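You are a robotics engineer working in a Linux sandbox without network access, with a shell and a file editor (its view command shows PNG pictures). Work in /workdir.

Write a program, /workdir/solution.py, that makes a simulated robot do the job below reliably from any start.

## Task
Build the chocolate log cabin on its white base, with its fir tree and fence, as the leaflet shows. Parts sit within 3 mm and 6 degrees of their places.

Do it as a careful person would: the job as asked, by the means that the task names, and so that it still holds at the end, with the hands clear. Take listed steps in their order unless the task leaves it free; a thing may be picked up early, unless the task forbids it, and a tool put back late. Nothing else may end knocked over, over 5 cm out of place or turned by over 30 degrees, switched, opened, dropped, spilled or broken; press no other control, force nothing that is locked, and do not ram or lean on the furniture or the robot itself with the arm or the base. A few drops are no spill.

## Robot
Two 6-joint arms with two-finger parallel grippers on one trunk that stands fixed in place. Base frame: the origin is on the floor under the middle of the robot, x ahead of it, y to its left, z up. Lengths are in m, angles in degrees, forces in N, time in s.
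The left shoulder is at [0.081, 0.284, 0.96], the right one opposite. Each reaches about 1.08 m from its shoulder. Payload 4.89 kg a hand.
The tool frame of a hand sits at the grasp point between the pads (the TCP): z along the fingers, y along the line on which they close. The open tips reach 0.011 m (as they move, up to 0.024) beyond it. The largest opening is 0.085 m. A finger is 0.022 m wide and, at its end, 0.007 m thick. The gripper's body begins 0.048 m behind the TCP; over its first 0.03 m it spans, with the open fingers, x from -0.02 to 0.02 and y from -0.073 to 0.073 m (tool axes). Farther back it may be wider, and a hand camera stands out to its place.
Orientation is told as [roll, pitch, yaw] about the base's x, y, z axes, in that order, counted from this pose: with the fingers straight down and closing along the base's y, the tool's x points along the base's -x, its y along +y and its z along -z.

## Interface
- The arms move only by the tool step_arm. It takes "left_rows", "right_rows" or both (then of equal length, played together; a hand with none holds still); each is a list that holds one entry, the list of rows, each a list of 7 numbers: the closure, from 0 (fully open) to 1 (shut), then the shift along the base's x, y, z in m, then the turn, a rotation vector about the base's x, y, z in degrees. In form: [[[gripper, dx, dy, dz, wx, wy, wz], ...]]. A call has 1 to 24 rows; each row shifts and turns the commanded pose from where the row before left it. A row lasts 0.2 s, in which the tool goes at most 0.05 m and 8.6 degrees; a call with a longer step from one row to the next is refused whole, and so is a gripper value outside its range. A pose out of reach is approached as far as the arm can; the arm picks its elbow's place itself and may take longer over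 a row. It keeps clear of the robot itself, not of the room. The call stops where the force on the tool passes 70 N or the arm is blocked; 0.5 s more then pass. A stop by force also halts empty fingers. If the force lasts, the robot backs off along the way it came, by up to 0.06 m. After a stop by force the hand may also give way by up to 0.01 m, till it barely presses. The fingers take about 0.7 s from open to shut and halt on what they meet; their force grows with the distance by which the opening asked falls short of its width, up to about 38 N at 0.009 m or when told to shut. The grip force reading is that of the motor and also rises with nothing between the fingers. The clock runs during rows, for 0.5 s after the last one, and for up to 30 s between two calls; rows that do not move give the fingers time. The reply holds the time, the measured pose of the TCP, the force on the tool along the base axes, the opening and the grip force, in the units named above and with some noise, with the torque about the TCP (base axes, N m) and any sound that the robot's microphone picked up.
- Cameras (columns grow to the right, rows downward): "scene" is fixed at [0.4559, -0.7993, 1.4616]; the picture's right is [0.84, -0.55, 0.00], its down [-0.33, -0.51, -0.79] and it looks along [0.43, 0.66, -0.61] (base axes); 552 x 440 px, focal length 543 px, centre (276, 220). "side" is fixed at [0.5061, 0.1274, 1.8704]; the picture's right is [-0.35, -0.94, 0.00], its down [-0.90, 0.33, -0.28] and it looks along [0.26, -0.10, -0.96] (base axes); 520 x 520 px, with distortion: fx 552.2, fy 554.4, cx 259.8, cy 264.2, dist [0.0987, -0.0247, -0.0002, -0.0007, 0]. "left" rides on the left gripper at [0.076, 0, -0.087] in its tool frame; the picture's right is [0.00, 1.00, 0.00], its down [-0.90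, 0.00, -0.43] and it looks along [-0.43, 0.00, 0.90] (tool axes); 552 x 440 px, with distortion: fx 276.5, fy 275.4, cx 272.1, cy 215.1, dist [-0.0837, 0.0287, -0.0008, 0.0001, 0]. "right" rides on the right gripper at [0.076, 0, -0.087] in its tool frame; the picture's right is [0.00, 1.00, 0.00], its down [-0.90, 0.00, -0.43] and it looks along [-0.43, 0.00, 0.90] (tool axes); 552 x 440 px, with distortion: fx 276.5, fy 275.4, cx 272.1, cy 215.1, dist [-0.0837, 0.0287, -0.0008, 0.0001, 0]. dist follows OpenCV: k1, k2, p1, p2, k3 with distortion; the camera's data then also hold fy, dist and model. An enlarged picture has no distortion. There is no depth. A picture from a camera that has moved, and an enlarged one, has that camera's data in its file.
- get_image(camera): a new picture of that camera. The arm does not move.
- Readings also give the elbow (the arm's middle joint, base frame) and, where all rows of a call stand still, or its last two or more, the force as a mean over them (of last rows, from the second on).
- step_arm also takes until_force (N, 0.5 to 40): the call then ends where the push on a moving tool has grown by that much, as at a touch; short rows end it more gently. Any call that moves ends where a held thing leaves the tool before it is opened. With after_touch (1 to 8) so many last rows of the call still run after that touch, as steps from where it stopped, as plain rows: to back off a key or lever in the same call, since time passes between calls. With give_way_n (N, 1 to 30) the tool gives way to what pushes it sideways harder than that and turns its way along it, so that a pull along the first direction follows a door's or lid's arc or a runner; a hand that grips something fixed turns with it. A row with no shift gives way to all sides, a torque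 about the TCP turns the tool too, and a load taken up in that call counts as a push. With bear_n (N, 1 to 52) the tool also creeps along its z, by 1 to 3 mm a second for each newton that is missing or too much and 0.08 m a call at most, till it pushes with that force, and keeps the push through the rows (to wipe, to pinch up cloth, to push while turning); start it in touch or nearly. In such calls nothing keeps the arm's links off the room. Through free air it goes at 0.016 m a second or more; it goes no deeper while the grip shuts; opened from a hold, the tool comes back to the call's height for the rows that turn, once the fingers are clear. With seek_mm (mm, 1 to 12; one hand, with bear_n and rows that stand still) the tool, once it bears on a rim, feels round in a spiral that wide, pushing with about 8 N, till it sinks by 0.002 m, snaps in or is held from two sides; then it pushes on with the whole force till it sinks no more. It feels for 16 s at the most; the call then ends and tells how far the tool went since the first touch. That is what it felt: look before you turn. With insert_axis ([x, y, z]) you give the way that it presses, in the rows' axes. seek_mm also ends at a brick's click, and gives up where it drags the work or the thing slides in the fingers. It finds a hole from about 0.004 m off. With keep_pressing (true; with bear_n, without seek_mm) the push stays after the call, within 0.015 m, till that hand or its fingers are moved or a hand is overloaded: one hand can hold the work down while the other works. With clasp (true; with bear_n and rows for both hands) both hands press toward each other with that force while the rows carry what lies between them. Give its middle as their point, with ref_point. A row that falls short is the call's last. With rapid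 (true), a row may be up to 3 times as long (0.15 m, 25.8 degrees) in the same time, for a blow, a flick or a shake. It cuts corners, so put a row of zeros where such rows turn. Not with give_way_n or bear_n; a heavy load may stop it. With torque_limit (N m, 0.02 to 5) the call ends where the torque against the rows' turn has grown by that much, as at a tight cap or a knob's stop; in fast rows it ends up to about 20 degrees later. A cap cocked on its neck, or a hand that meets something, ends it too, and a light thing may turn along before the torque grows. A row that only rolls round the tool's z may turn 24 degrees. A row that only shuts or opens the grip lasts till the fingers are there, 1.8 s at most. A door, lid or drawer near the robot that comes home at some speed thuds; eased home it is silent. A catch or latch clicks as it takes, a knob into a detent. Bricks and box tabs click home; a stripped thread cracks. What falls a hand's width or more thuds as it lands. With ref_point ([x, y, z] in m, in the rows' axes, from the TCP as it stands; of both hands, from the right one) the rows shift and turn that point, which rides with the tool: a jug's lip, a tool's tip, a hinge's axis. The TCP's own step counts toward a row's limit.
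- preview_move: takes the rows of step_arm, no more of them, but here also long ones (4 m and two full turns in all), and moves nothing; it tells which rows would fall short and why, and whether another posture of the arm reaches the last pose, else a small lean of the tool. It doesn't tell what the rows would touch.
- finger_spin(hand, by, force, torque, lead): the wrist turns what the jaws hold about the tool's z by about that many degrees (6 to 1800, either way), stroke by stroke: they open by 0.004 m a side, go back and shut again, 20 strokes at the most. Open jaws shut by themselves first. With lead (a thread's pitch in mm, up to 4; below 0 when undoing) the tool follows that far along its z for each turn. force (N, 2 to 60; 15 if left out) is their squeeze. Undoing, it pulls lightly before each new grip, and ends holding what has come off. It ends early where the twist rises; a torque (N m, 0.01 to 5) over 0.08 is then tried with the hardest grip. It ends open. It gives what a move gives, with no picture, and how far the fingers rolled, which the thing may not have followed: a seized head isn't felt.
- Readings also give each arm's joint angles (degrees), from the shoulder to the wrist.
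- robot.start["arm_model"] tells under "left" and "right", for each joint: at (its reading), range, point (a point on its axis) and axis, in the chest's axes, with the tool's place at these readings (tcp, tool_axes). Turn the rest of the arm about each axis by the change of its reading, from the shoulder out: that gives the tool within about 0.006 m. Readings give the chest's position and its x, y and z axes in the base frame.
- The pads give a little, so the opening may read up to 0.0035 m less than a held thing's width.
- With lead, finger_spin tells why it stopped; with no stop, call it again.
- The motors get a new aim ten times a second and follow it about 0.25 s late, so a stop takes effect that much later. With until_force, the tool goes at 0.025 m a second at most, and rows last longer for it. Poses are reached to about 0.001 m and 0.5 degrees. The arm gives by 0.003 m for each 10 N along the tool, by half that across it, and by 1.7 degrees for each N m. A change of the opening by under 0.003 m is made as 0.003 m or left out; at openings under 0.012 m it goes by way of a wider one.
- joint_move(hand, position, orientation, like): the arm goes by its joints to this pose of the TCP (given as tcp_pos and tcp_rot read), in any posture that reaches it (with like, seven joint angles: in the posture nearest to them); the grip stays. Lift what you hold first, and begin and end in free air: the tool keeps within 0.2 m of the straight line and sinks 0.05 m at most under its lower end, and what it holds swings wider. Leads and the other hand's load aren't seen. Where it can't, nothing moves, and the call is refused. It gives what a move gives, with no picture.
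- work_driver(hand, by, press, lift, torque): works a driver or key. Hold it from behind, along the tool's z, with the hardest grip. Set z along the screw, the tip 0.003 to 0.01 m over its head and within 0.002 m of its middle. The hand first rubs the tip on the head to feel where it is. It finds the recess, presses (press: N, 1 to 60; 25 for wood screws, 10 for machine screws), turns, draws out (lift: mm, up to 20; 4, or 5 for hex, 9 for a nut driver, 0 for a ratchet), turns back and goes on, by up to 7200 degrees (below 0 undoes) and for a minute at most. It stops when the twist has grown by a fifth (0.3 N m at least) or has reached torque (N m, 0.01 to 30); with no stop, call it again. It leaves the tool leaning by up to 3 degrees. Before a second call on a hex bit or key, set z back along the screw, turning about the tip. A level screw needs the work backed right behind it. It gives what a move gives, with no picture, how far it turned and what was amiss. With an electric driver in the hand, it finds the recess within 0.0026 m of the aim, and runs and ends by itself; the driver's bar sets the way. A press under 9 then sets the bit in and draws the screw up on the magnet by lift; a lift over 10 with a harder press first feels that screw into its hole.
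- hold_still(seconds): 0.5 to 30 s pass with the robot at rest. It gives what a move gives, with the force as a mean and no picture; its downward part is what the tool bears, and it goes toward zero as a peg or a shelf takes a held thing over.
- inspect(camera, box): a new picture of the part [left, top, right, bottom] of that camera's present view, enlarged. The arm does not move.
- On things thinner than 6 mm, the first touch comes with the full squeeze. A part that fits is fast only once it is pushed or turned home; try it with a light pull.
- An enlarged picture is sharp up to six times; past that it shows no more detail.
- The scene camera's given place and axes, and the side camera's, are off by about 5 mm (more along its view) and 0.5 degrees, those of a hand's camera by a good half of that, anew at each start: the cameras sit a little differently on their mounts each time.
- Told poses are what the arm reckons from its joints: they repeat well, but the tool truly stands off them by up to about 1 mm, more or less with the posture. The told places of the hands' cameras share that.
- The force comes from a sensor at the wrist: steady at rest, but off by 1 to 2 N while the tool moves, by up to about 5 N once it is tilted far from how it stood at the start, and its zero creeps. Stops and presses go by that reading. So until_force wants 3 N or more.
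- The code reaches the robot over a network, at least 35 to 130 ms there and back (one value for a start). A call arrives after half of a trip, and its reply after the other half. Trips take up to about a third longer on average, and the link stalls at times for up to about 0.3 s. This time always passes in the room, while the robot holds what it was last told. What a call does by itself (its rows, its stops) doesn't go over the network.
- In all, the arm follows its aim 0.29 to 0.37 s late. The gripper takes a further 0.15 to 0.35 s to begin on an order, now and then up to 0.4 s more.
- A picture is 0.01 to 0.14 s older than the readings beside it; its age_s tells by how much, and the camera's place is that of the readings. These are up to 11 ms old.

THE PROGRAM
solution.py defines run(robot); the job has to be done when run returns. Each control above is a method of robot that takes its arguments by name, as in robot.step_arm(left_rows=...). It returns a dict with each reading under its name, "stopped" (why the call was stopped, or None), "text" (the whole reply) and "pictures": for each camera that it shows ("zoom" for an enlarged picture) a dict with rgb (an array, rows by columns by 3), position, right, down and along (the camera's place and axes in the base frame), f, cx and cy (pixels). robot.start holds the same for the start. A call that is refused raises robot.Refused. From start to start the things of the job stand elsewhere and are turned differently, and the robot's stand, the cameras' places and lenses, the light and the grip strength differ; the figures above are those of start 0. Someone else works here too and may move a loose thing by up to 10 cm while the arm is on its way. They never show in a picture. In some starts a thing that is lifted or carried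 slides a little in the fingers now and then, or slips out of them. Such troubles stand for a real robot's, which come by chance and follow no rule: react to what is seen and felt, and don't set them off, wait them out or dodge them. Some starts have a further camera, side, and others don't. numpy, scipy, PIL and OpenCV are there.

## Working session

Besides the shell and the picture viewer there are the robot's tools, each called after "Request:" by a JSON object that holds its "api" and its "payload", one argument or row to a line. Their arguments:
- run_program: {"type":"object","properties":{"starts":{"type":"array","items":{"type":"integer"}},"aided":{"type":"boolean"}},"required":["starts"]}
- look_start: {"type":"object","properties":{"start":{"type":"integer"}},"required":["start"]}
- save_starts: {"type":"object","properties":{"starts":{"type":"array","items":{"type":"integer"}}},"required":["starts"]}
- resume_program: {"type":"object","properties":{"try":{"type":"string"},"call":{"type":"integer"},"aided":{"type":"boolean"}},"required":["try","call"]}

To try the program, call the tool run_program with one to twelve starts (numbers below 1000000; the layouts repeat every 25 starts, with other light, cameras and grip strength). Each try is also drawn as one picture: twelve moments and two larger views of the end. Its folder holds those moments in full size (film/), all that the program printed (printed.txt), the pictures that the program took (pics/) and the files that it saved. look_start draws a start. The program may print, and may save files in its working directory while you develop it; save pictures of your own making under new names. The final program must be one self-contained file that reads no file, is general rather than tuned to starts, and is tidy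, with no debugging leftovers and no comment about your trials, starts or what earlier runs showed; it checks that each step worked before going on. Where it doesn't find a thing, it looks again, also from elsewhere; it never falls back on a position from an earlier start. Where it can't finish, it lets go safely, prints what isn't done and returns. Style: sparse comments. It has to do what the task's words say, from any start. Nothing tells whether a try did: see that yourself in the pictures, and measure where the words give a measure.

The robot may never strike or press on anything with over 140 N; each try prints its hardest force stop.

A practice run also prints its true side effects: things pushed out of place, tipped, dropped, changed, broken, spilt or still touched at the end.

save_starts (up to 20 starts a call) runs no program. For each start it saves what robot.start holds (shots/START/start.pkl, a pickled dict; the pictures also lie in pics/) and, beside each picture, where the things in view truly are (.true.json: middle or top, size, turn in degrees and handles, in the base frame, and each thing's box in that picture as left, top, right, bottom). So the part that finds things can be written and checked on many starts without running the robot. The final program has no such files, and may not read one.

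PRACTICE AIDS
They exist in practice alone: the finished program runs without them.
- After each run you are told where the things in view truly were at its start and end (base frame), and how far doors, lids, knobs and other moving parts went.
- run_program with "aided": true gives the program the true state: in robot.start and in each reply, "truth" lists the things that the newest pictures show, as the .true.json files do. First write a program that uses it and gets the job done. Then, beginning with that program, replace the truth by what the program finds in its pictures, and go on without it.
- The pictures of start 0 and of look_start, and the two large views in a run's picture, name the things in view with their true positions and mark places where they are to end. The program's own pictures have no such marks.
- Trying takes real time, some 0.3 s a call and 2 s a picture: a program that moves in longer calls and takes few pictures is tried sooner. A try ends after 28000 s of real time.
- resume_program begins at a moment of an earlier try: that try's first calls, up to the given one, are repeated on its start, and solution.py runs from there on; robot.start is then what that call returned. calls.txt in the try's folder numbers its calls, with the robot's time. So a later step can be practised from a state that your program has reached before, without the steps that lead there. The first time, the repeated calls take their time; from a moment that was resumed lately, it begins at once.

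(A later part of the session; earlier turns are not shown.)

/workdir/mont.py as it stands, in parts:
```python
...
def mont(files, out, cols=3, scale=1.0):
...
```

```bash
cd /workdir && ls && cat build.sh && cat src/a_geom.py src/b_parts.py
```

```text
build.sh
dev
mont.py
pics
runs
shots
solution.py
src
start0
t1.py
t2.py
t3.py
t4.py
t5.py
t6.py
t7.py
t8.py
tab.py
tmp
#!/bin/bash
# build.sh [dev files...]
cd /workdir; cat src/*.py "$@" > solution.py
"""Builds the chocolate log cabin with its fir tree and fence."""
import functools
import itertools

import cv2
import numpy as np
from scipy.optimize import least_squares
from scipy.spatial import ConvexHull
from scipy.spatial.transform import Rotation

MM = 1e-3
DEG = np.pi / 180
HANDS = ("left", "right")
UP = np.array([0.0, 0.0, 1.0])


# ---------------------------------------------------------------- poses (4 x 4)

def shift(x=0.0, y=0.0, z=0.0):
    T = np.eye(4)
    T[:3, 3] = x, y, z
    return T


def turn(axis, degrees):
    i, j = {"x": (1, 2), "y": (2, 0), "z": (0, 1)}[axis]
    c, s = np.cos(degrees * DEG), np.sin(degrees * DEG)
    T = np.eye(4)
    T[i, i], T[i, j], T[j, i], T[j, j] = c, -s, s, c
    return T


def frame(R, p):
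    T = np.eye(4)
    T[:3, :3], T[:3, 3] = R, p
    return T


def inv(T):
    return frame(T[:3, :3].T, -T[:3, :3].T @ T[:3, 3])


def apply(T, points):
    return np.asarray(points) @ T[:3, :3].T + T[:3, 3]


def motion(v):
    return frame(Rotation.from_rotvec(v[3:]).as_matrix(), v[:3])


def twist(T):
    return np.r_[T[:3, 3], Rotation.from_matrix(T[:3, :3]).as_rotvec()]


def gap(A, B):
    """Distance and angle (degrees) between two poses."""
    v = twist(inv(A) @ B)
    return np.linalg.norm(v[:3]), np.linalg.norm(v[3:]) / DEG


def raised(T, height):
    return shift(z=height) @ T


def heading(v):
    return np.arctan2(v[1], v[0]) / DEG


def lean(T):
    return np.arccos(np.clip(abs(T[2, 2]), 0, 1)) / DEG


def wrap(degrees, period=360):
    return (degrees + period / 2) % period - period / 2


def unit(v):
    return v / np.maximum(np.linalg.norm(v, axis=-1, keepdims=True), 1e-12)


DOWN = turn("y", 180)


# ---------------------------------------------------------------- shapes

class Shape:
    """A union of convex solids (given in mm) with sample points along its edges."""

    def __init__(self, solids, marks=(), step=2.5):
        self.solids = [np.array(s, float) * MM for s in solids]
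        self.corners = np.vstack(self.solids)
        self.middle = (self.corners.min(0) + self.corners.max(0)) / 2
        self.radius = np.linalg.norm(self.corners - self.middle, axis=1).max()
        hulls = [ConvexHull(s) for s in self.solids]
        faces = [np.unique(h.equations.round(7), axis=0) for h in hulls]
        most = max(len(f) for f in faces)
        self.planes = np.array([np.resize(f, (most, 4)) for f in faces], np.float32)
        edges = []
        for h in hulls:
            for i, around in enumerate(h.neighbors):
                for k, j in enumerate(around):
                    if i < j and h.equations[i, :3] @ h.equations[j, :3] < 0.97:
                        edges.append(h.points[np.delete(h.simplices[i], k)])
        points, along = self.sample(edges, step * MM)
        keep = self.creased(points, along)
        self.points, self.along = points[keep], along[keep]
        if len(marks):
            points, along = self.sample(np.array(marks) * MM, step * MM)
            self.points, self.along = np.vstack([self.points, points]), np.vstack([self.along, along])

    @staticmethod
    def sample(edges, step):
        points, along = [], []
        for a, b in edges:
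            length = np.linalg.norm(b - a)
            if length > 2 * MM:
                n = max(1, round(length / step))
                points += [a + (b - a) * (k + 0.5) / n for k in range(n)]
                along += [(b - a) / length] * n
        return np.array(points), np.array(along)

    def creased(self, points, along):
        """False where an edge is only a seam between two solids."""
        u = unit(np.cross(along, [0.31, 0.57, 0.76]))
        v = np.cross(along, u)
        inside = np.mean([self.distance(points + 0.2 * MM * (np.cos(a) * u + np.sin(a) * v)) < 1e-6
                          for a in np.arange(0, 360, 10) * DEG], axis=0)
        return (abs(inside - 0.5) > 0.04) & (inside < 0.9)

    def distance(self, points):
        """A lower bound of the distance to the shape, negative inside."""
        d = self.planes[..., :3] @ np.asarray(points, np.float32).T + self.planes[..., 3:]
        return d.max(1).min(0)

    def hides(self, eye, points, grow=-0.05 * MM):
        normals, offsets = self.planes[..., :3], self.planes[..., 3:] - np.float32(grow)
        here = normals @ points.T.astype(np.float32) + offsets
        there = normals @ eye[:, None].astype(np.float32) + offsets
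        t = here / np.where(here == there, np.float32(1e-12), here - there)
        enter = np.where(here > 0, np.where(there > 0, 2, t), 0).max(1)
        leave = np.where(there > 0, t, 1).min(1)
        return (enter < leave).any(0)


def box(x, y, z):
    return list(itertools.product(x, y, z))


def span(middle, width):
    return middle - width / 2, middle + width / 2


def plate(outline, thickness):
    return [(x, y, z) for x, z in outline for y in span(0, thickness)]


def bar(section, ends):
    return [(x, y, z) for y, z in section for x in ends]


def mirrored(half):
    return list(half) + [(-a, b) for a, b in half]


def loop(points):
    return list(zip(points, points[1:] + points[:1]))


def rim(x, y, z):
    return loop([(x[0], y[0], z), (x[1], y[0], z), (x[1], y[1], z), (x[0], y[1], z)])


# ---------------------------------------------------------------- the kit (mm)

SLAB, SILL, COURSE, SOCKET, RACK_TOP, RACK_FLOOR = 25.0, 29.7, 9.0, 13.5, 18.0, 6.0
CABIN, HALF_LONG, HALF_SHORT, PEG = (-32.0, 16.0), 45.0, 32.0, 36.0
LOG_SIDE = [(8.9, 3.1), (7.6, 6.4), (3.5, 8.9)]


def at(x=0.0, y=0.0, z=0.0, yaw=0.0):
    return shift(x * MM, y * MM, z * MM) @ turn("z", yaw)


def notched(notch, section):
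    end = notch + 19.3
    stretches = (-end, -notch - 10), (10 - notch, notch - 10), (notch + 10, end)
    return ([bar(section, ends) for ends in stretches]
            + [box(span(x, 20), span(0, 17.8), span(0, 9)) for x in (-notch, notch)])


def log_solids(notch):
    return notched(notch, mirrored(LOG_SIDE + [(y, -z) for y, z in LOG_SIDE]))


def gable_solids():
    beam = notched(HALF_SHORT, mirrored([(8.9, 4.5)] + [(y, -z) for y, z in LOG_SIDE]))
    return beam + [plate(mirrored([(46.1, 4.5), (46.1, 8.9), (0, 37)]), 11.85)]


def roof_solids():
    ends = span(0, 132)
    slopes = [bar([(y, 0), (y, 5.9), (0, 41.7), (0, 35.5)], ends) for y in (-57.9, 57.9)]
    ridge = bar(mirrored([(8, 36), (8, 50.7), (5.2, 53.5)]), ends)
    peg = box(span(PEG, 11), span(0, 11), (52, 62.6)) + box(span(PEG, 8.1), span(0, 8.1), [64.6])
    return slopes + [ridge, peg]


def tenon(half, foot):
    return [(half - 1.2, foot), (half, foot + 1.2)]


def fence_solids():
    post = mirrored(tenon(4.9, 0) + [(4.9, 37.4)])
    return ([plate([(x + middle, z) for x, z in post], 7.85) for middle in (-24, 24)]
            + [box(span(0, 71.4), span(0, 5.7), z) for z in ((13.8, 20.3), (26.7, 33.3))])


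def tree_solids(slot_on_top):
    tiers = [[(4.5, 0), (30, 0), (15, 22), (4.5, 22)], [(4.5, 22), (24, 22), (10, 42), (4.5, 42)],
             [(4.5, 42), (17, 42), (5.8, 62), (4.5, 59 if slot_on_top else 62)]]
    outlines = [[(side * x, z) for x, z in tier] for tier in tiers for side in (-1, 1)]
    if slot_on_top:
        outlines += [mirrored([(4.5, 0), (4.5, 31)]), mirrored(tenon(15, -SOCKET) + [(15, 0)])]
    else:
        outlines += [mirrored([(4.5, 31), (4.5, 62)]), mirrored([(5.8, 62), (0, 76)])]
    return [plate(outline, 7.85) for outline in outlines]


def base_shape():
    solids = [box(span(0, 259.7), span(0, 179.6), (0, 8.4)), box(span(0, 232), span(0, 152), (1, SLAB))]
    for x in (-HALF_LONG, HALF_LONG):
        T = at(CABIN[0] + x, CABIN[1], SILL, 90)
        solids += [apply(T, np.array(s) * MM) / MM for s in log_solids(HALF_SHORT)]
    sockets = (-32, -31, 31.4), (76, 34, 31.4), (42, -52, 11.4), (90, -52, 11.4)
    return Shape(solids, [e for x, y, n in sockets for e in rim(span(x, n), span(y, 9.4), SLAB)])


def rack_shape():
    slots = (0, 0, 33), (95, 0, 61), (10, 51.2, 33), (105, 51.2, 63)
    marks = [e for x, y, n in slots for e in rim(span(x, n), span(y, 10.2), RACK_TOP)]
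    return Shape([box((-32.4, 155), (-19, 70), (0, RACK_TOP))], marks)


BASE, RACK = base_shape(), rack_shape()
SHAPES = {
    "long log": Shape(log_solids(HALF_LONG)),
    "short log": Shape(log_solids(HALF_SHORT)),
    "gable": Shape(gable_solids()),
    "door": Shape([plate(mirrored(tenon(15, 0) + [(15, 43.3), (11.9, 50.8), (4.8, 54.9)]), 7.85)], step=1.5),
    "roof": Shape(roof_solids()),
    "chimney": Shape([box(span(0, 21), span(0, 21), span(0, 26))],
                     [e for z in (-13, 13) for e in rim(span(0, 14), span(0, 14), z)], step=1.5),
    "lower tree half": Shape(tree_solids(True), step=2),
    "upper tree half": Shape(tree_solids(False), step=2),
    "fence": Shape(fence_solids(), step=2),
}
IN_RACK = {
    "door": at(0, 0, RACK_FLOOR),
    "fence": at(95, 0, RACK_FLOOR),
    "lower tree half": at(10, 51.2, RACK_FLOOR + SOCKET),
    "upper tree half": at(105, 51.2, RACK_FLOOR),
}


def leaflet_steps():
    """Each part in the leaflet's order, with its pose on the base."""
    steps = []
    for course, kind in enumerate(["long log", "short log"] * 2 + ["long log", "gable"], 1):
        for side in (-1, 1):
            place = at(0, side * HALF_SHORT) if kind == "long log" else at(side * HALF_LONG, yaw=90)
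            steps.append((kind, at(*CABIN, SILL + course * COURSE) @ place))
    roof = at(*CABIN, SILL + 6 * COURSE + 1.5)
    return steps + [("door", at(-32, -31, SLAB - SOCKET)), ("roof", roof), ("chimney", roof @ at(PEG, 0, 66.5)),
                    ("lower tree half", at(76, 34, SLAB)), ("upper tree half", at(76, 34, SLAB, 90)),
                    ("fence", at(66, -52, SLAB - SOCKET))]
```

```bash
cd /workdir && cat src/c_vision.py src/d_arm.py
```

```text
# ---------------------------------------------------------------- pictures

class View:
    """A picture without distortion and the pose of the camera that took it."""

    def __init__(self, picture, mount=np.eye(4), blockers=()):
        self.rgb = np.asarray(picture["rgb"], np.uint8)
        self.smooth = cv2.GaussianBlur(self.rgb.astype(np.float32), (0, 0), 0.8)
        self.told = camera_pose(picture)
        self.pose = self.told @ mount
        self.focal = np.array([picture["f"], picture.get("fy", picture["f"])])
        self.centre = np.array([picture["cx"], picture["cy"]]) - 0.5
        self.size = np.array(self.rgb.shape[1::-1])
        self.blockers = list(blockers)

    @property
    def eye(self):
        return self.pose[:3, 3]

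    def project(self, points):
        q = apply(inv(self.pose), points)
        return q[..., :2] / np.maximum(q[..., 2:], 1e-3) * self.focal + self.centre

    def on_level(self, pixels, z):
        xy = (np.asarray(pixels, float) - self.centre) / self.focal
        rays = np.concatenate([xy, np.ones_like(xy[..., :1])], -1) @ self.pose[:3, :3].T
        return self.eye + rays * (z - self.eye[2]) / np.minimum(rays[..., 2:], -1e-3)

    def shows(self, points, others=(), margin=3):
        pixels = self.project(points)
        seen = ((pixels > margin) & (pixels < self.size - 1 - margin)).all(1)
        for grow, things in ((0.8 * MM, self.blockers), (-0.3 * MM, others)):
            for shape, T in things:
                if seen.any():
                    back = inv(T)
                    seen[seen] = ~shape.hides(apply(back, self.eye), apply(back, points[seen]), grow)
        return seen

    def colours(self, pixels):
        flat = pixels.reshape(len(pixels), -1, 2).astype(np.float32)
        found = cv2.remap(self.smooth, flat[..., 0], flat[..., 1], cv2.INTER_LINEAR,
                          borderMode=cv2.BORDER_REPLICATE)
        return found.reshape(*pixels.shape[:-1], 3)

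    def silhouette(self, shape, T):
        mask = np.zeros(self.rgb.shape[:2], np.uint8)
        for solid in shape.solids:
            pixels = np.clip(self.project(apply(T, solid)), -4000, 4000)
            cv2.fillConvexPoly(mask, cv2.convexHull((pixels * 8).round().astype(np.int32)), 1, shift=3)
        return mask


def camera_pose(picture):
    axes = np.column_stack([picture[k] for k in ("right", "down", "along")])
    return frame(Rotation.from_matrix(axes).as_matrix(), picture["position"])


class Edges:
    """The steps of colour found in a view across the visible edges of a shape."""

    def __init__(self, view, shape, T, reach, others=()):
        self.view = view
        seen = ~shape.hides(apply(inv(T), view.eye), shape.points)
        seen[seen] = view.shows(apply(T, shape.points[seen]), others)
        points, along = shape.points[seen], shape.along[seen]
        pixels = view.project(apply(T, points))
        scale = view.focal[0] / apply(inv(view.pose) @ T, points)[:, 2]
        tangent = view.project(apply(T, points + MM * along)) - pixels
        keep = np.linalg.norm(tangent, axis=1) > 0.2 * MM * scale
        self.points, self.pixels, self.scale = points[keep], pixels[keep], scale[keep]
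        self.count = len(self.points)
        if not self.count:
            return
        tangent = unit(tangent[keep])
        self.normal = tangent[:, ::-1] * [1, -1]
        n = int(np.clip(reach * np.median(self.scale), 3, 70)) + 2
        offsets = np.arange(-n, n + 1)
        line = self.pixels[:, None] + offsets[:, None] * self.normal[:, None]
        profile = np.mean([view.colours(line + k * tangent[:, None]) for k in (-1.5, 0, 1.5)], axis=0)
        slope = np.linalg.norm(profile[:, 2:] - profile[:, :-2], axis=2)
        before, peak, after = slope[:, :-2], slope[:, 1:-1], slope[:, 2:]
        wide = cv2.blur(slope, (9, 1))[:, 1:-1]
        strength = np.where((peak > before) & (peak >= after), np.maximum(peak - 0.7 * wide - 1.0, 0), 0)
        place = offsets[2:-2] + 0.5 * (after - before) / np.maximum(2 * peak - before - after, 1e-3)
        best = np.argsort(-strength, axis=1)[:, :5]
        self.place = np.take_along_axis(place, best, 1)
        strength = np.take_along_axis(strength, best, 1)
        self.strength = strength / (strength + 8)

    def match(self, T, blur):
        """Per sample: the way to its edge in pixels, the trust in that, and the tolerance used."""
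        moved = ((self.view.project(apply(T, self.points)) - self.pixels) * self.normal).sum(1)
        miss = self.place - moved[:, None]
        sigma = np.maximum(blur * self.scale, 0.7)
        like = self.strength * np.exp(-0.5 * np.minimum((miss / sigma[:, None]) ** 2, 60))
        share = like ** 2 / ((like ** 2).sum(1, keepdims=True) + 1e-12)
        return (share * miss).sum(1), like.max(1), sigma

    def jacobian(self, T):
        to_camera = inv(self.view.pose) @ T
        q = apply(to_camera, self.points)
        n = self.normal * self.view.focal / q[:, 2:]
        g = np.column_stack([n, -(n * q[:, :2]).sum(1) / q[:, 2]]) @ to_camera[:3, :3]
        return np.hstack([g, np.cross(self.points, g)])


class Fit:
    """The pose near a guess at which the edges of a shape lie on those of the views.

    `slack` holds the expected errors of the guess in the shape's axes (3 in mm, 3 in degrees).
    """

    def __init__(self, views, shape, guess, slack, reach=4 * MM, others=(), start=None):
        prior = np.diag(1 / (np.array(slack) * np.repeat([MM, DEG], 3)) ** 2)
        self.pose = guess if start is None else start
        self.score, self.count, self.info = 0.0, 0, prior
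        while True:
            found = [e for e in (Edges(v, shape, self.pose, reach, others) for v in views) if e.count]
            if not found:
                return
            for blur in reach * np.array([0.5, 0.5, 0.35, 0.25, 0.18]):
                info, pull = prior.copy(), -prior @ twist(inv(guess) @ self.pose)
                for edges in found:
                    miss, trust, sigma = edges.match(self.pose, blur)
                    J = edges.jacobian(self.pose)
                    weighted = J.T * (0.3 * trust / sigma ** 2)
                    info += weighted @ J
                    pull += weighted @ miss
                self.pose = self.pose @ motion(np.linalg.solve(info, pull))
            if reach < 0.7 * MM:
                break
            reach /= 2
        trust = np.concatenate([e.match(self.pose, 0.25 * MM)[1] for e in found])
        self.score, self.count, self.info = trust.mean(), len(trust), info


# ---------------------------------------------------------------- the arms

FULL_OPENING = 85.4
UPPER_ARM, FOREARM, SIDESTEP, WRIST, TOOL = 0.425, 0.392, 0.134, 0.1, 0.242


def tip_reach(opening):
    """How far the finger tips reach beyond the TCP at an opening (mm)."""
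    return np.sqrt(57 ** 2 - (opening / 2 - 5.7) ** 2) - 33


@functools.cache
def gripper_shape(opening):
    a, t = opening / 2, tip_reach(opening)
    knuckle = [(53, -62 - 0.25 * opening), (66 + 0.06 * opening, -67 - 0.25 * opening)]
    finger = [
        box((-11, 11), (a, a + 7), (t - 38, t)),
        box((-8, 8), (a + 6, a + 13.5), (t - 42, t - 6)),
        bar([(a + 1, t - 38), (a + 13, t - 38), (a + 31, t - 44), (a + 34, t - 58), (a + 1, t - 58)], (-14, 14)),
        bar([(a + 34, t - 49), (a + 20, t - 56)] + knuckle, (-14, 14)),
        bar([(0.8 * a + 2, t - 54), (0.8 * a + 16, t - 54), (7, -84), (21, -84)], (-20, 20)),
    ]
    body = [
        bar(mirrored([(22, -49), (42, -80), (42, -100)]), (-20, 20)),
        bar(mirrored(knuckle + [(40, -100)]), (-14, 14)),
        [(43 * np.cos(k * 45 * DEG), 43 * np.sin(k * 45 * DEG), z) for k in range(8) for z in (-98, -190)],
        box((-57, -30), (-22, 22), (-120, -79)),
    ]
    camera = plate([(60, -92), (90, -77), (101, -101), (71, -115), (36, -127), (36, -115)], 44)
    solids = finger + [np.array(s) * [1, -1, 1] for s in finger] + body
    return Shape(solids + [camera], step=4), Shape(solids, step=50)


def pad_shape(opening):
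    """The finger pads as their own camera sees them."""
    a, t = opening / 2, tip_reach(opening) - 0.3
    corner = [(5.5 + 5.5 * np.cos(k), t - 5.5 + 5.5 * np.sin(k)) for k in np.linspace(0, np.pi / 2, 9)]
    outline = mirrored([(11, t - 37)] + corner)
    solids = [[(x, side * y, z) for x, z in outline for y in (a, a + 6.45)] for side in (-1, 1)]
    x, z = corner[3]
    return Shape(solids, [((x, side * a, z), (x, side * (a + 6.45), z)) for side in (-1, 1)], step=1)


class Kinematics:
    """Angles in radians: azimuth, shoulder, elbow, wrist pitch, wrist swing, spin."""

    def __init__(self, shoulder, side):
        self.shoulder, self.side = np.array(shoulder), side

    def angles(self, T):
        z = T[:3, 2]
        w = T[:3, 3] - TOOL * z - self.shoulder
        far = np.hypot(w[0], w[1])
        if far < 0.3:
            return None
        azimuth = np.arctan2(w[1], w[0]) - np.arcsin(self.side * SIDESTEP / far)
        c, s = np.cos(azimuth), np.sin(azimuth)
        swing = np.arcsin(np.clip(c * z[1] - s * z[0], -1, 1))
        pitch = np.arctan2(c * z[0] + s * z[1], -z[2])
        out, up = c * w[0] + s * w[1] - WRIST * np.cos(pitch), w[2] - WRIST * np.sin(pitch)
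        bend = (out ** 2 + up ** 2 - UPPER_ARM ** 2 - FOREARM ** 2) / (2 * UPPER_ARM * FOREARM)
        if not np.cos(140 * DEG) < bend < np.cos(9 * DEG) or abs(swing) > 66 * DEG or abs(pitch) > 95 * DEG:
            return None
        elbow = np.arccos(bend)
        lift = np.arctan2(out, up) - np.arctan2(FOREARM * np.sin(elbow), UPPER_ARM + FOREARM * bend)
        link = np.array([c * np.cos(pitch), s * np.cos(pitch), np.sin(pitch)])
        spin = np.arctan2(link @ T[:3, 1], -link @ T[:3, 0])
        return np.array([azimuth, lift, elbow, pitch, swing, spin]) if abs(spin) < 171 * DEG else None

    def joints(self, q):
        """The TCP's pose and the places of the elbow and the three wrist joints."""
        plane = shift(*self.shoulder) @ turn("z", q[0] / DEG)
        elbow = UPPER_ARM * np.array([np.sin(q[1]), 0, np.cos(q[1])])
        first = elbow + FOREARM * np.array([np.sin(q[1] + q[2]), 0, np.cos(q[1] + q[2])])
        second = first + [0, self.side * SIDESTEP, 0]
        wrist = shift(*second) @ turn("y", -q[3] / DEG) @ shift(WRIST)
        tool = wrist @ turn("x", q[4] / DEG) @ DOWN @ turn("z", q[5] / DEG) @ shift(z=TOOL)
        return plane @ tool, apply(plane, [elbow, first, second, wrist[:3, 3]])

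    def links(self, q):
        j = self.joints(q)[1]
        return np.vstack([np.linspace(j[0], j[1], 8), np.linspace(j[1], j[2], 4), np.linspace(j[2], j[3], 3)])

    def outward(self, point):
        return unit((point - self.shoulder) * [1, 1, 0])

    def drawn_in(self, T):
        """The pose, drawn toward the shoulder as far as the reach demands."""
        for back in np.arange(0, 0.12, 0.004):
            near = shift(*-back * self.outward(T[:3, 3])) @ T
            if self.angles(near) is not None:
                return near
        return None


class Arm(Kinematics):
    def __init__(self, robot, name):
        start = robot.start
        shoulder = np.add(start["chest position"], start["arm_model"][name]["point"][0])
        super().__init__(shoulder, 1 if name == "right" else -1)
        self.robot, self.name = robot, name
        self.read(start)
        self.aim, self.closure = self.pose, 0.0
        self.mount, self.mount_readings = np.eye(4), []
        self.lens = start["pictures"][name]
        self.note_mount(self.lens)
        self.home = shift(*self.shoulder + [0.46, 0, 0.09]) @ DOWN
        self.load, self.load_pose = None, None

    def read(self, reply):
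        R = Rotation.from_euler("xyz", reply[self.name + "_tcp_rot"], degrees=True).as_matrix()
        self.pose = frame(R, reply[self.name + "_tcp_pos"]) @ DOWN
        self.opening = reply[self.name + "_gripper_width"] / MM
        self.force = np.array(reply[self.name + "_ft_force"])

    def note_mount(self, picture):
        self.mount_readings.append(twist(inv(self.pose) @ camera_pose(picture)))
        self.told_mount = motion(np.mean(self.mount_readings, axis=0))

    @property
    def camera(self):
        return self.told_mount @ self.mount

    def step(self, rows, **options):
        rows = [[self.closure, *map(float, row)] for row in rows]
        reply = self.robot.step_arm(**{self.name + "_rows": [rows]}, **options)
        self.read(reply)
        return reply["stopped"]

    def open_to(self, opening):
        self.closure = float(np.clip(1 - opening / FULL_OPENING, 0, 1))
        for _ in range(3):
            before = self.opening
            self.step(np.zeros((2, 6)))
            if abs(self.opening - opening) < 1.5 or abs(self.opening - before) < 0.3:
                break

    def follow(self, poses, pace=0.045, **options):
        """Moves through the poses by at most `pace` a row; False if that ended early."""
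        path = [self.aim]
        for T in poses:
            origin, v = path[-1], twist(inv(path[-1]) @ T)
            n = int(max(np.linalg.norm(v[:3]) / pace, np.linalg.norm(v[3:]) / min(8 * DEG, 6 * pace))) + 1
            path += [origin @ motion(v * k / n) for k in range(1, n + 1)]
        for first in range(0, len(path) - 1, 24):
            part = path[first:first + 25]
            rows = [np.r_[B[:3, 3] - A[:3, 3], twist(B @ inv(A))[3:] / DEG] for A, B in zip(part, part[1:])]
            stopped = self.step(rows, **options)
            far, angle = gap(part[-1], self.pose)
            if stopped or far > 4 * MM or angle > 2.5:
                self.aim = self.pose
                return False
            self.aim = part[-1]
            if not options:
                self.aim = self.aim @ motion(0.25 * twist(inv(self.aim) @ self.pose))
        return True

    def picture(self, points):
        """An enlarged view of the points from where the hand is."""
        q = apply(inv(self.pose @ self.camera), points)
        pixels = q[:, :2] / np.maximum(q[:, 2:], 0.02) * self.lens["f"] + [self.lens["cx"], self.lens["cy"]]
        size = np.array(self.lens["rgb"].shape[1::-1])
        low, high = np.clip(pixels.min(0), 0, size), np.clip(pixels.max(0), 0, size)
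        half = size / 2 * np.clip(((high - low) / size).max(), 0.2, 1)
        middle = np.clip((low + high) / 2, half, size - half)
        window = [int(round(v)) for v in (*(middle - half), *(middle + half))]
        picture = self.robot.inspect(camera=self.name, box=window)["pictures"]["zoom"]
        self.note_mount(picture)
        self.pose = camera_pose(picture) @ inv(self.told_mount)
        return View(picture, self.mount, [(gripper_shape(round(self.opening))[1], self.pose)])
```

```bash
cd /workdir && cat dev/util.py dev/survey_test.py dev/mini.py tab.py mont.py; ls runs; ls runs/007_start0
```

```text
import pickle,sys,glob
sys.path.insert(0,'/workdir')
for _f in sorted(glob.glob('/workdir/src/*.py')): exec(compile(open(_f).read(),_f,'exec'))
from mont import mont
np.set_printoptions(precision=2,suppress=True,linewidth=200)
def overlay(view,things,k=1,others=()):
    im=cv2.resize(view.rgb[...,::-1].copy(),None,fx=k,fy=k,interpolation=cv2.INTER_CUBIC)
    for shape,T in things:
        e=Edges(view,shape,T,1e-3,others)
        if not e.count: continue
        t=e.match(T,.25e-3)[1]
        for p,w in zip(e.pixels,t):
            cv2.circle(im,tuple((((p+.5)*k-.5)*8).round().astype(int)),8,(0,255,0) if w>.25 else (255,0,255),-1,cv2.LINE_AA,3)
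    return im
def ortho(view,T,xr,yr,res=8,grid=5,gain=1):
    "plane z=0 of T; x right, y up; mm"
    xs=np.arange(xr[0],xr[1],1/res); ys=np.arange(yr[1],yr[0],-1/res)
    X,Y=np.meshgrid(xs,ys); P=apply(T,np.stack([X,Y,0*X],-1)*MM); uv=view.project(P).astype(np.float32)
    im=cv2.remap(view.rgb[...,::-1].copy(),uv[...,0],uv[...,1],cv2.INTER_CUBIC)
    im=(255*(im/255.)**(1/gain)).astype(np.uint8)
    if grid:
        for x in range(int(np.ceil(xr[0]/grid))*grid,int(xr[1]),grid):
            for y in range(int(np.ceil(yr[0]/grid))*grid,int(yr[1]),grid):
                cv2.drawMarker(im,(round((x-xr[0])*res),round((yr[1]-y)*res)),(255,255,0),cv2.MARKER_CROSS,7 if x%(2*grid)==0 and y%(2*grid)==0 else 2)
            if x%(2*grid)==0: cv2.putText(im,str(x),(round((x-xr[0])*res)-10,12),0,.4,(255,0,0))
        for y in range(int(np.ceil(yr[0]/grid/2))*grid*2,int(yr[1]),2*grid): cv2.putText(im,str(y),(0,round((yr[1]-y)*res)+4),0,.4,(255,0,0))
    return im
from scipy.spatial import cKDTree
def parfit(build,par,views,poses,fixed=(),reaches=(3,3,2,2,1.2,1.2,.8,.6,.6,.6),slack=(20,20,20,20,20,20),psig=2.,shared=False,verbose=True):
    par=dict(par); names=[k for k in par if k not in fixed]; poses=list(poses); g0=list(poses); p0=dict(par)
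    prior=np.diag(1/(np.array(slack)*np.repeat([MM,DEG],3))**2)
    for reach in reaches:
        S=build(**par); D=[]
        for k in names:
            S2=build(**{**par,k:par[k]+.01}); d,i=cKDTree(S2.points).query(S.points)
            D.append(np.where(d[:,None]<5e-5,(S2.points[i]-S.points)/.01,0))
        D=np.array(D); tree=cKDTree(S.points); n=len(names); N=n+6*(1 if shared else len(views))
        H=np.zeros((N,N)); b=np.zeros(N); H[:n,:n]=np.eye(n)/psig**2; b[:n]=[-(par[k]-p0[k])/psig**2 for k in names]; sc=[]
        for vi,(v,T) in enumerate(zip(views,poses)):
            o=n+(0 if shared else 6*vi)
            if not shared or vi==0: H[o:o+6,o:o+6]+=prior; b[o:o+6]-=prior@twist(inv(g0[vi])@T)
            e=Edges(v,S,T,reach*MM)
            if not e.count: continue
            miss,tr,sg=e.match(T,reach*MM*.4); Jp=e.jacobian(T); idx=tree.query(e.points)[1]
            J=np.zeros((e.count,N)); J[:,o:o+6]=Jp; J[:,:n]=(D[:,idx]*Jp[None,:,:3]).sum(2).T
            W=J.T*(tr/sg**2); H+=W@J; b+=W@miss; sc.append(tr.mean())
        x=np.linalg.solve(H,b)
        for i,k in enumerate(names): par[k]+=x[i]
        for vi in range(len(views)):
            o=n+(0 if shared else 6*vi); poses[vi]=poses[vi]@motion(x[o:o+6])
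    sd=np.sqrt(np.diag(np.linalg.inv(H)))
    if verbose: print(', '.join(f'{k}={par[k]:.2f}({sd[i]:.2f})' for i,k in enumerate(names)),'score',np.round(sc,2))
    return par,poses
def octagon(w=18,f=7.46,h=None,cut=None):
    h=h or w
    return mirrored([(f/2,h/2),(w/2,h/2-(w-f)/2),(w/2,-h/2+(w-f)/2),(f/2,-h/2)])
def logsolids(L,c,nw,nd,w=18,f=7.46,ch=0):
    a=w/2; k=f/2; z=a-nd
    y=a-(z-k) if z>k else a
    core=mirrored([(y,z),(a,min(k,z)),(a,-min(k,z)),(y,-z)])
    o=octagon(w,f)
    return [bar(core,span(0,L)),bar(o,(-L/2,-c-nw/2)),bar(o,(-c+nw/2,c-nw/2)),bar(o,(c+nw/2,L/2))]
def placed(solids,T):
    return [apply(T,np.array(s)*MM)/MM for s in solids]
SIX=np.repeat([MM,DEG],3)
def base0():
    s=[box(span(0,260),span(0,180),(0,8)),box(span(0,232),span(0,152),(1,24))]
    for x in (-77,13): s+=placed(logsolids(102.4,32,20.8,5),shift(x*MM,16*MM,30*MM)@turn('z',90))
    return Shape(s,rim(span(-32,31.6),span(-31,9.6),24)+rim(span(76,31.6),span(34,9.6),24)+rim(span(42,11.6),span(-52,9.6),24)+rim(span(90,11.6),span(-52,9.6),24))
def handeye(views,fits,B,verbose=True):
    obs=[]
    for v,f in zip(views,fits):
        C=np.linalg.inv(f.info)+np.diag((np.array([.3,.3,.3,.05,.05,.05])*SIX)**2)
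        obs.append((v.told,inv(v.pose)@f.pose,np.linalg.cholesky(np.linalg.inv(C)).T))
    def res(x,raw=False):
        X=motion(x[:6]*SIX); Bx=B@motion(x[6:]*SIX)
        if raw: return np.array([twist(inv(Bx)@t@X@o)/SIX for t,o,W in obs])
        return np.concatenate([W@twist(inv(Bx)@t@X@o) for t,o,W in obs]+[x[:6]/[3,3,3,.4,.4,.4],x[6:]/[30,30,1,.05,.05,10]])
    r=least_squares(res,np.zeros(12)); x=r.x
    if verbose: print('mount',x[:6],'base',x[6:],'sd',np.sqrt(np.diag(np.linalg.inv(r.jac.T@r.jac)))); print(res(x,True))
    return motion(x[:6]*SIX),B@motion(x[6:]*SIX)
def toolof(p,h):
    q,R=p['left' if h=='left' else 'right_pose']; return frame(R,q)
def other(h): return 'left' if h=='right' else 'right'
import pickle
def run(robot):
    log=[]
    orig=robot.inspect
    arms={h:Arm(robot,h) for h in HANDS}
    def jm(a,T):
        q0,q1=a.angles(a.aim),a.angles(T); n=int(np.abs(q1-q0).max()/DEG/7)+2
        print(a.follow([a.joints(q)[0] for q in np.linspace(q0,q1,n)[1:]]),end=' ')
    for a in arms.values(): jm(a,a.home)
    for h,tiles in (('right',[(.72,-.58),(.97,-.58),(.97,-.3),(.97,-.03),(.72,-.03),(.72,-.3)]),('left',[(.72,.5),(.99,.5),(.99,.24),(.72,.24)])):
        a=arms[h]
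        for x,y in tiles:
            R=turn('y',-18 if x>.9 else 0)@DOWN
            T=shift(x,y,.74)@R@shift(*-apply(a.camera,.42*unit(np.array([0,-.24,1]))))
            jm(a,T)
            v=a.picture(np.array(box(span(x,.38),span(y,.42),[.74])))
            log.append(dict(rgb=v.rgb,position=v.told[:3,3],right=v.told[:3,0],down=v.told[:3,1],along=v.told[:3,2],f=v.focal[0],cx=v.centre[0]+.5,cy=v.centre[1]+.5,tool=a.pose,opening=a.opening,cam=h))
        jm(a,a.home)
    pickle.dump(log,open('log.pkl','wb'))
import time, pickle
import numpy as np
from scipy.spatial.transform import Rotation as Rot
R0=np.diag([-1.,1,-1])
def Rz(d): return Rot.from_euler('z',d,degrees=True).as_matrix()
def Ry(d): return Rot.from_euler('y',d,degrees=True).as_matrix()
def Rx(d): return Rot.from_euler('x',d,degrees=True).as_matrix()
class Mini:
    def __init__(s,robot):
        s.r=robot; s.last=robot.start; s.g={'left':0.,'right':0.}; s.log=[]
    def pose(s,h):
        return np.array(s.last[h+'_tcp_pos']), Rot.from_euler('xyz',s.last[h+'_tcp_rot'],degrees=True).as_matrix()@R0
    def move(s,h,p,R=None,g=None,v=0.04,**kw):
        p0,Ra=s.pose(h)
        if R is None: R=Ra
        if g is not None: s.g[h]=g
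        w=Rot.from_matrix(R@Ra.T).as_rotvec(degrees=True); d=np.array(p)-p0
        n=int(max(np.ceil(np.linalg.norm(d)/v),np.ceil(np.linalg.norm(w)/8),1))
        rows=[[s.g[h],*map(float,d/n),*map(float,w/n)]]*n
        while rows:
            t=time.time()
            s.last=s.r.step_arm(**{h+'_rows':[rows[:24]]},**kw); rows=rows[24:]
            if s.last['stopped']: break
        p1,R1=s.pose(h)
        print(h,'move',np.round(p,4),'err',np.round((p1-p)*1000,1),np.round(Rot.from_matrix(R1@R.T).as_rotvec(degrees=True),2),s.last['stopped'],'F',s.last[h+'_ft_force'],'w',s.last[h+'_gripper_width'],s.last[h+'_grasp_force'],'q',s.last[h+'_joint angles'],'t',s.last['clock'],round(time.time()-t,1),list(s.last.get('pictures',{})))
    def grip(s,h,g):
        s.g[h]=g; s.last=s.r.step_arm(**{h+'_rows':[[[g,0,0,0,0,0,0]]*3]})
        print('grip',g,s.last[h+'_gripper_width'],s.last[h+'_grasp_force'],s.last[h+'_ft_force'],s.last[h+'_tcp_pos'])
    def pic(s,c,tag=''):
        r=s.r.get_image(camera=c); P=r['pictures'][c]; s.keep(P,c,tag); return P
    def keep(s,P,c,tag):
        s.log.append(dict(P,cam=c,tag=tag,left=s.pose('left'),right_pose=s.pose('right')))
    def zoom(s,c,X,rad,tag=''):
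        if c in('left','right'):
            p,R=s.pose(c); pos=p+R@[.076,0,-.087]; A=np.array([[0,1,0],[-.9025,0,-.4308],[-.4308,0,.9025]])@R.T; f,cx,cy,W,H=276.5,272,215,552,440
        else:
            P=s.r.start['pictures'][c]; pos=P['position'];A=np.array([P['right'],P['down'],P['along']]);f,cx,cy=P['f'],P['cx'],P['cy'];H,W=P['rgb'].shape[:2]
        q=A@(np.array(X)-pos); u=cx+f*q[0]/q[2]; v=cy+f*q[1]/q[2]; r=f*rad/q[2]; a=r*W/H
        box=[int(max(0,u-a)),int(max(0,v-r)),int(min(W,u+a)),int(min(H,v+r))]
        t=time.time()
        rr=s.r.inspect(camera=c,box=box); P=rr['pictures']['zoom']; s.keep(P,c,tag)
        return P
    def view(s,h,X,yaw,dist,pitch=0,off=8):
        R=Rz(yaw)@Ry(pitch)@R0
        d=Ry(-(25.5-off))@[0,0,1]
        p=np.array(X)-R@(np.array([.076,0,-.087])+dist*d)
        s.move(h,p,R)
    def save(s,name='log.pkl'): pickle.dump(s.log,open(name,'wb'))
import json,glob,pickle,numpy as np
def truth(s):
    T={}
    for f in glob.glob(f'shots/{s}/pics/*.true.json'):
        for t in json.load(open(f))['things']:
            T[(t['name'],tuple(t.get('centre',t.get('top',[0]))))]=t
    return list(T.values())
if __name__=='__main__':
  names={}
  for s in range(25):
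    T=truth(s)
    d=pickle.load(open(f'shots/{s}/start.pkl','rb'))
    for t in T: names.setdefault(t['name'],[]).append(t)
    b=[t for t in T if 'base' in t['name']][0]
    dd=[t for t in T if 'door' in t['name']]
    print(s,len(T),b['centre'],b['yaw'],b['size'],dd and (dd[0]['centre'],dd[0]['yaw']),d['chest position'],d['left_tcp_pos'],d['right_tcp_pos'],d['pictures']['left']['f'], d['pictures']['right']['f'])
  for n,L in names.items():
    c=np.array([t['centre'] for t in L]); print(n,len(L),c.min(0),c.max(0),set(tuple(t['size']) for t in L), set(k for t in L for k in t))
import sys, cv2, numpy as np
def mont(files, out, cols=3, scale=1.0):
    ims=[cv2.imread(f) if isinstance(f,str) else f for f in files]
    ims=[cv2.resize(i,None,fx=scale,fy=scale,interpolation=cv2.INTER_AREA if scale<1 else cv2.INTER_CUBIC) for i in ims]
    h=max(i.shape[0] for i in ims); w=max(i.shape[1] for i in ims)
    rows=(len(ims)+cols-1)//cols
    M=np.zeros((rows*h,cols*w,3),np.uint8)
    for k,i in enumerate(ims):
        M[(k//cols)*h:(k//cols)*h+i.shape[0],(k%cols)*w:(k%cols)*w+i.shape[1]]=i
    cv2.imwrite(out,M)
if __name__=='__main__':
    mont(sys.argv[4:],sys.argv[1],int(sys.argv[2]),float(sys.argv[3]))
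003_start0
004_start7
005_start7
006_start7
007_start0
007_start1
007_start11
007_start18
007_start2
007_start20
007_start23
007_start3
007_start4
007_start5
007_start8
007_start9
calls.txt
film
film.png
log.pkl
pics
printed.txt
solution.py
```

View /workdir/start0/pics/000_scene.png

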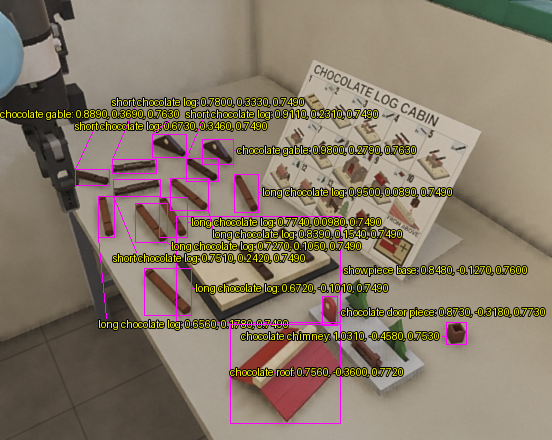

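```bash
cd /workdir && cat > t9.py <<'E'
from dev.util import *
for s in sys.argv[1:]:
    L=pickle.load(open(f'runs/007_start{s}/log.pkl','rb'))
    mont([p['rgb'][...,::-1].copy() for p in L],f'tmp/sv{s}.png',4,0.75)
E
python3 t9.py 0 18; cat runs/007_start0/printed.txt; cat runs/007_start0/calls.txt | tail -5
```

```text
True True True True True True True True True True True True True True 20 26.0 s step_arm
21 26.0 s inspect
22 28.0 s step_arm
23 28.0 s inspect
24 30.4 s step_arm
```

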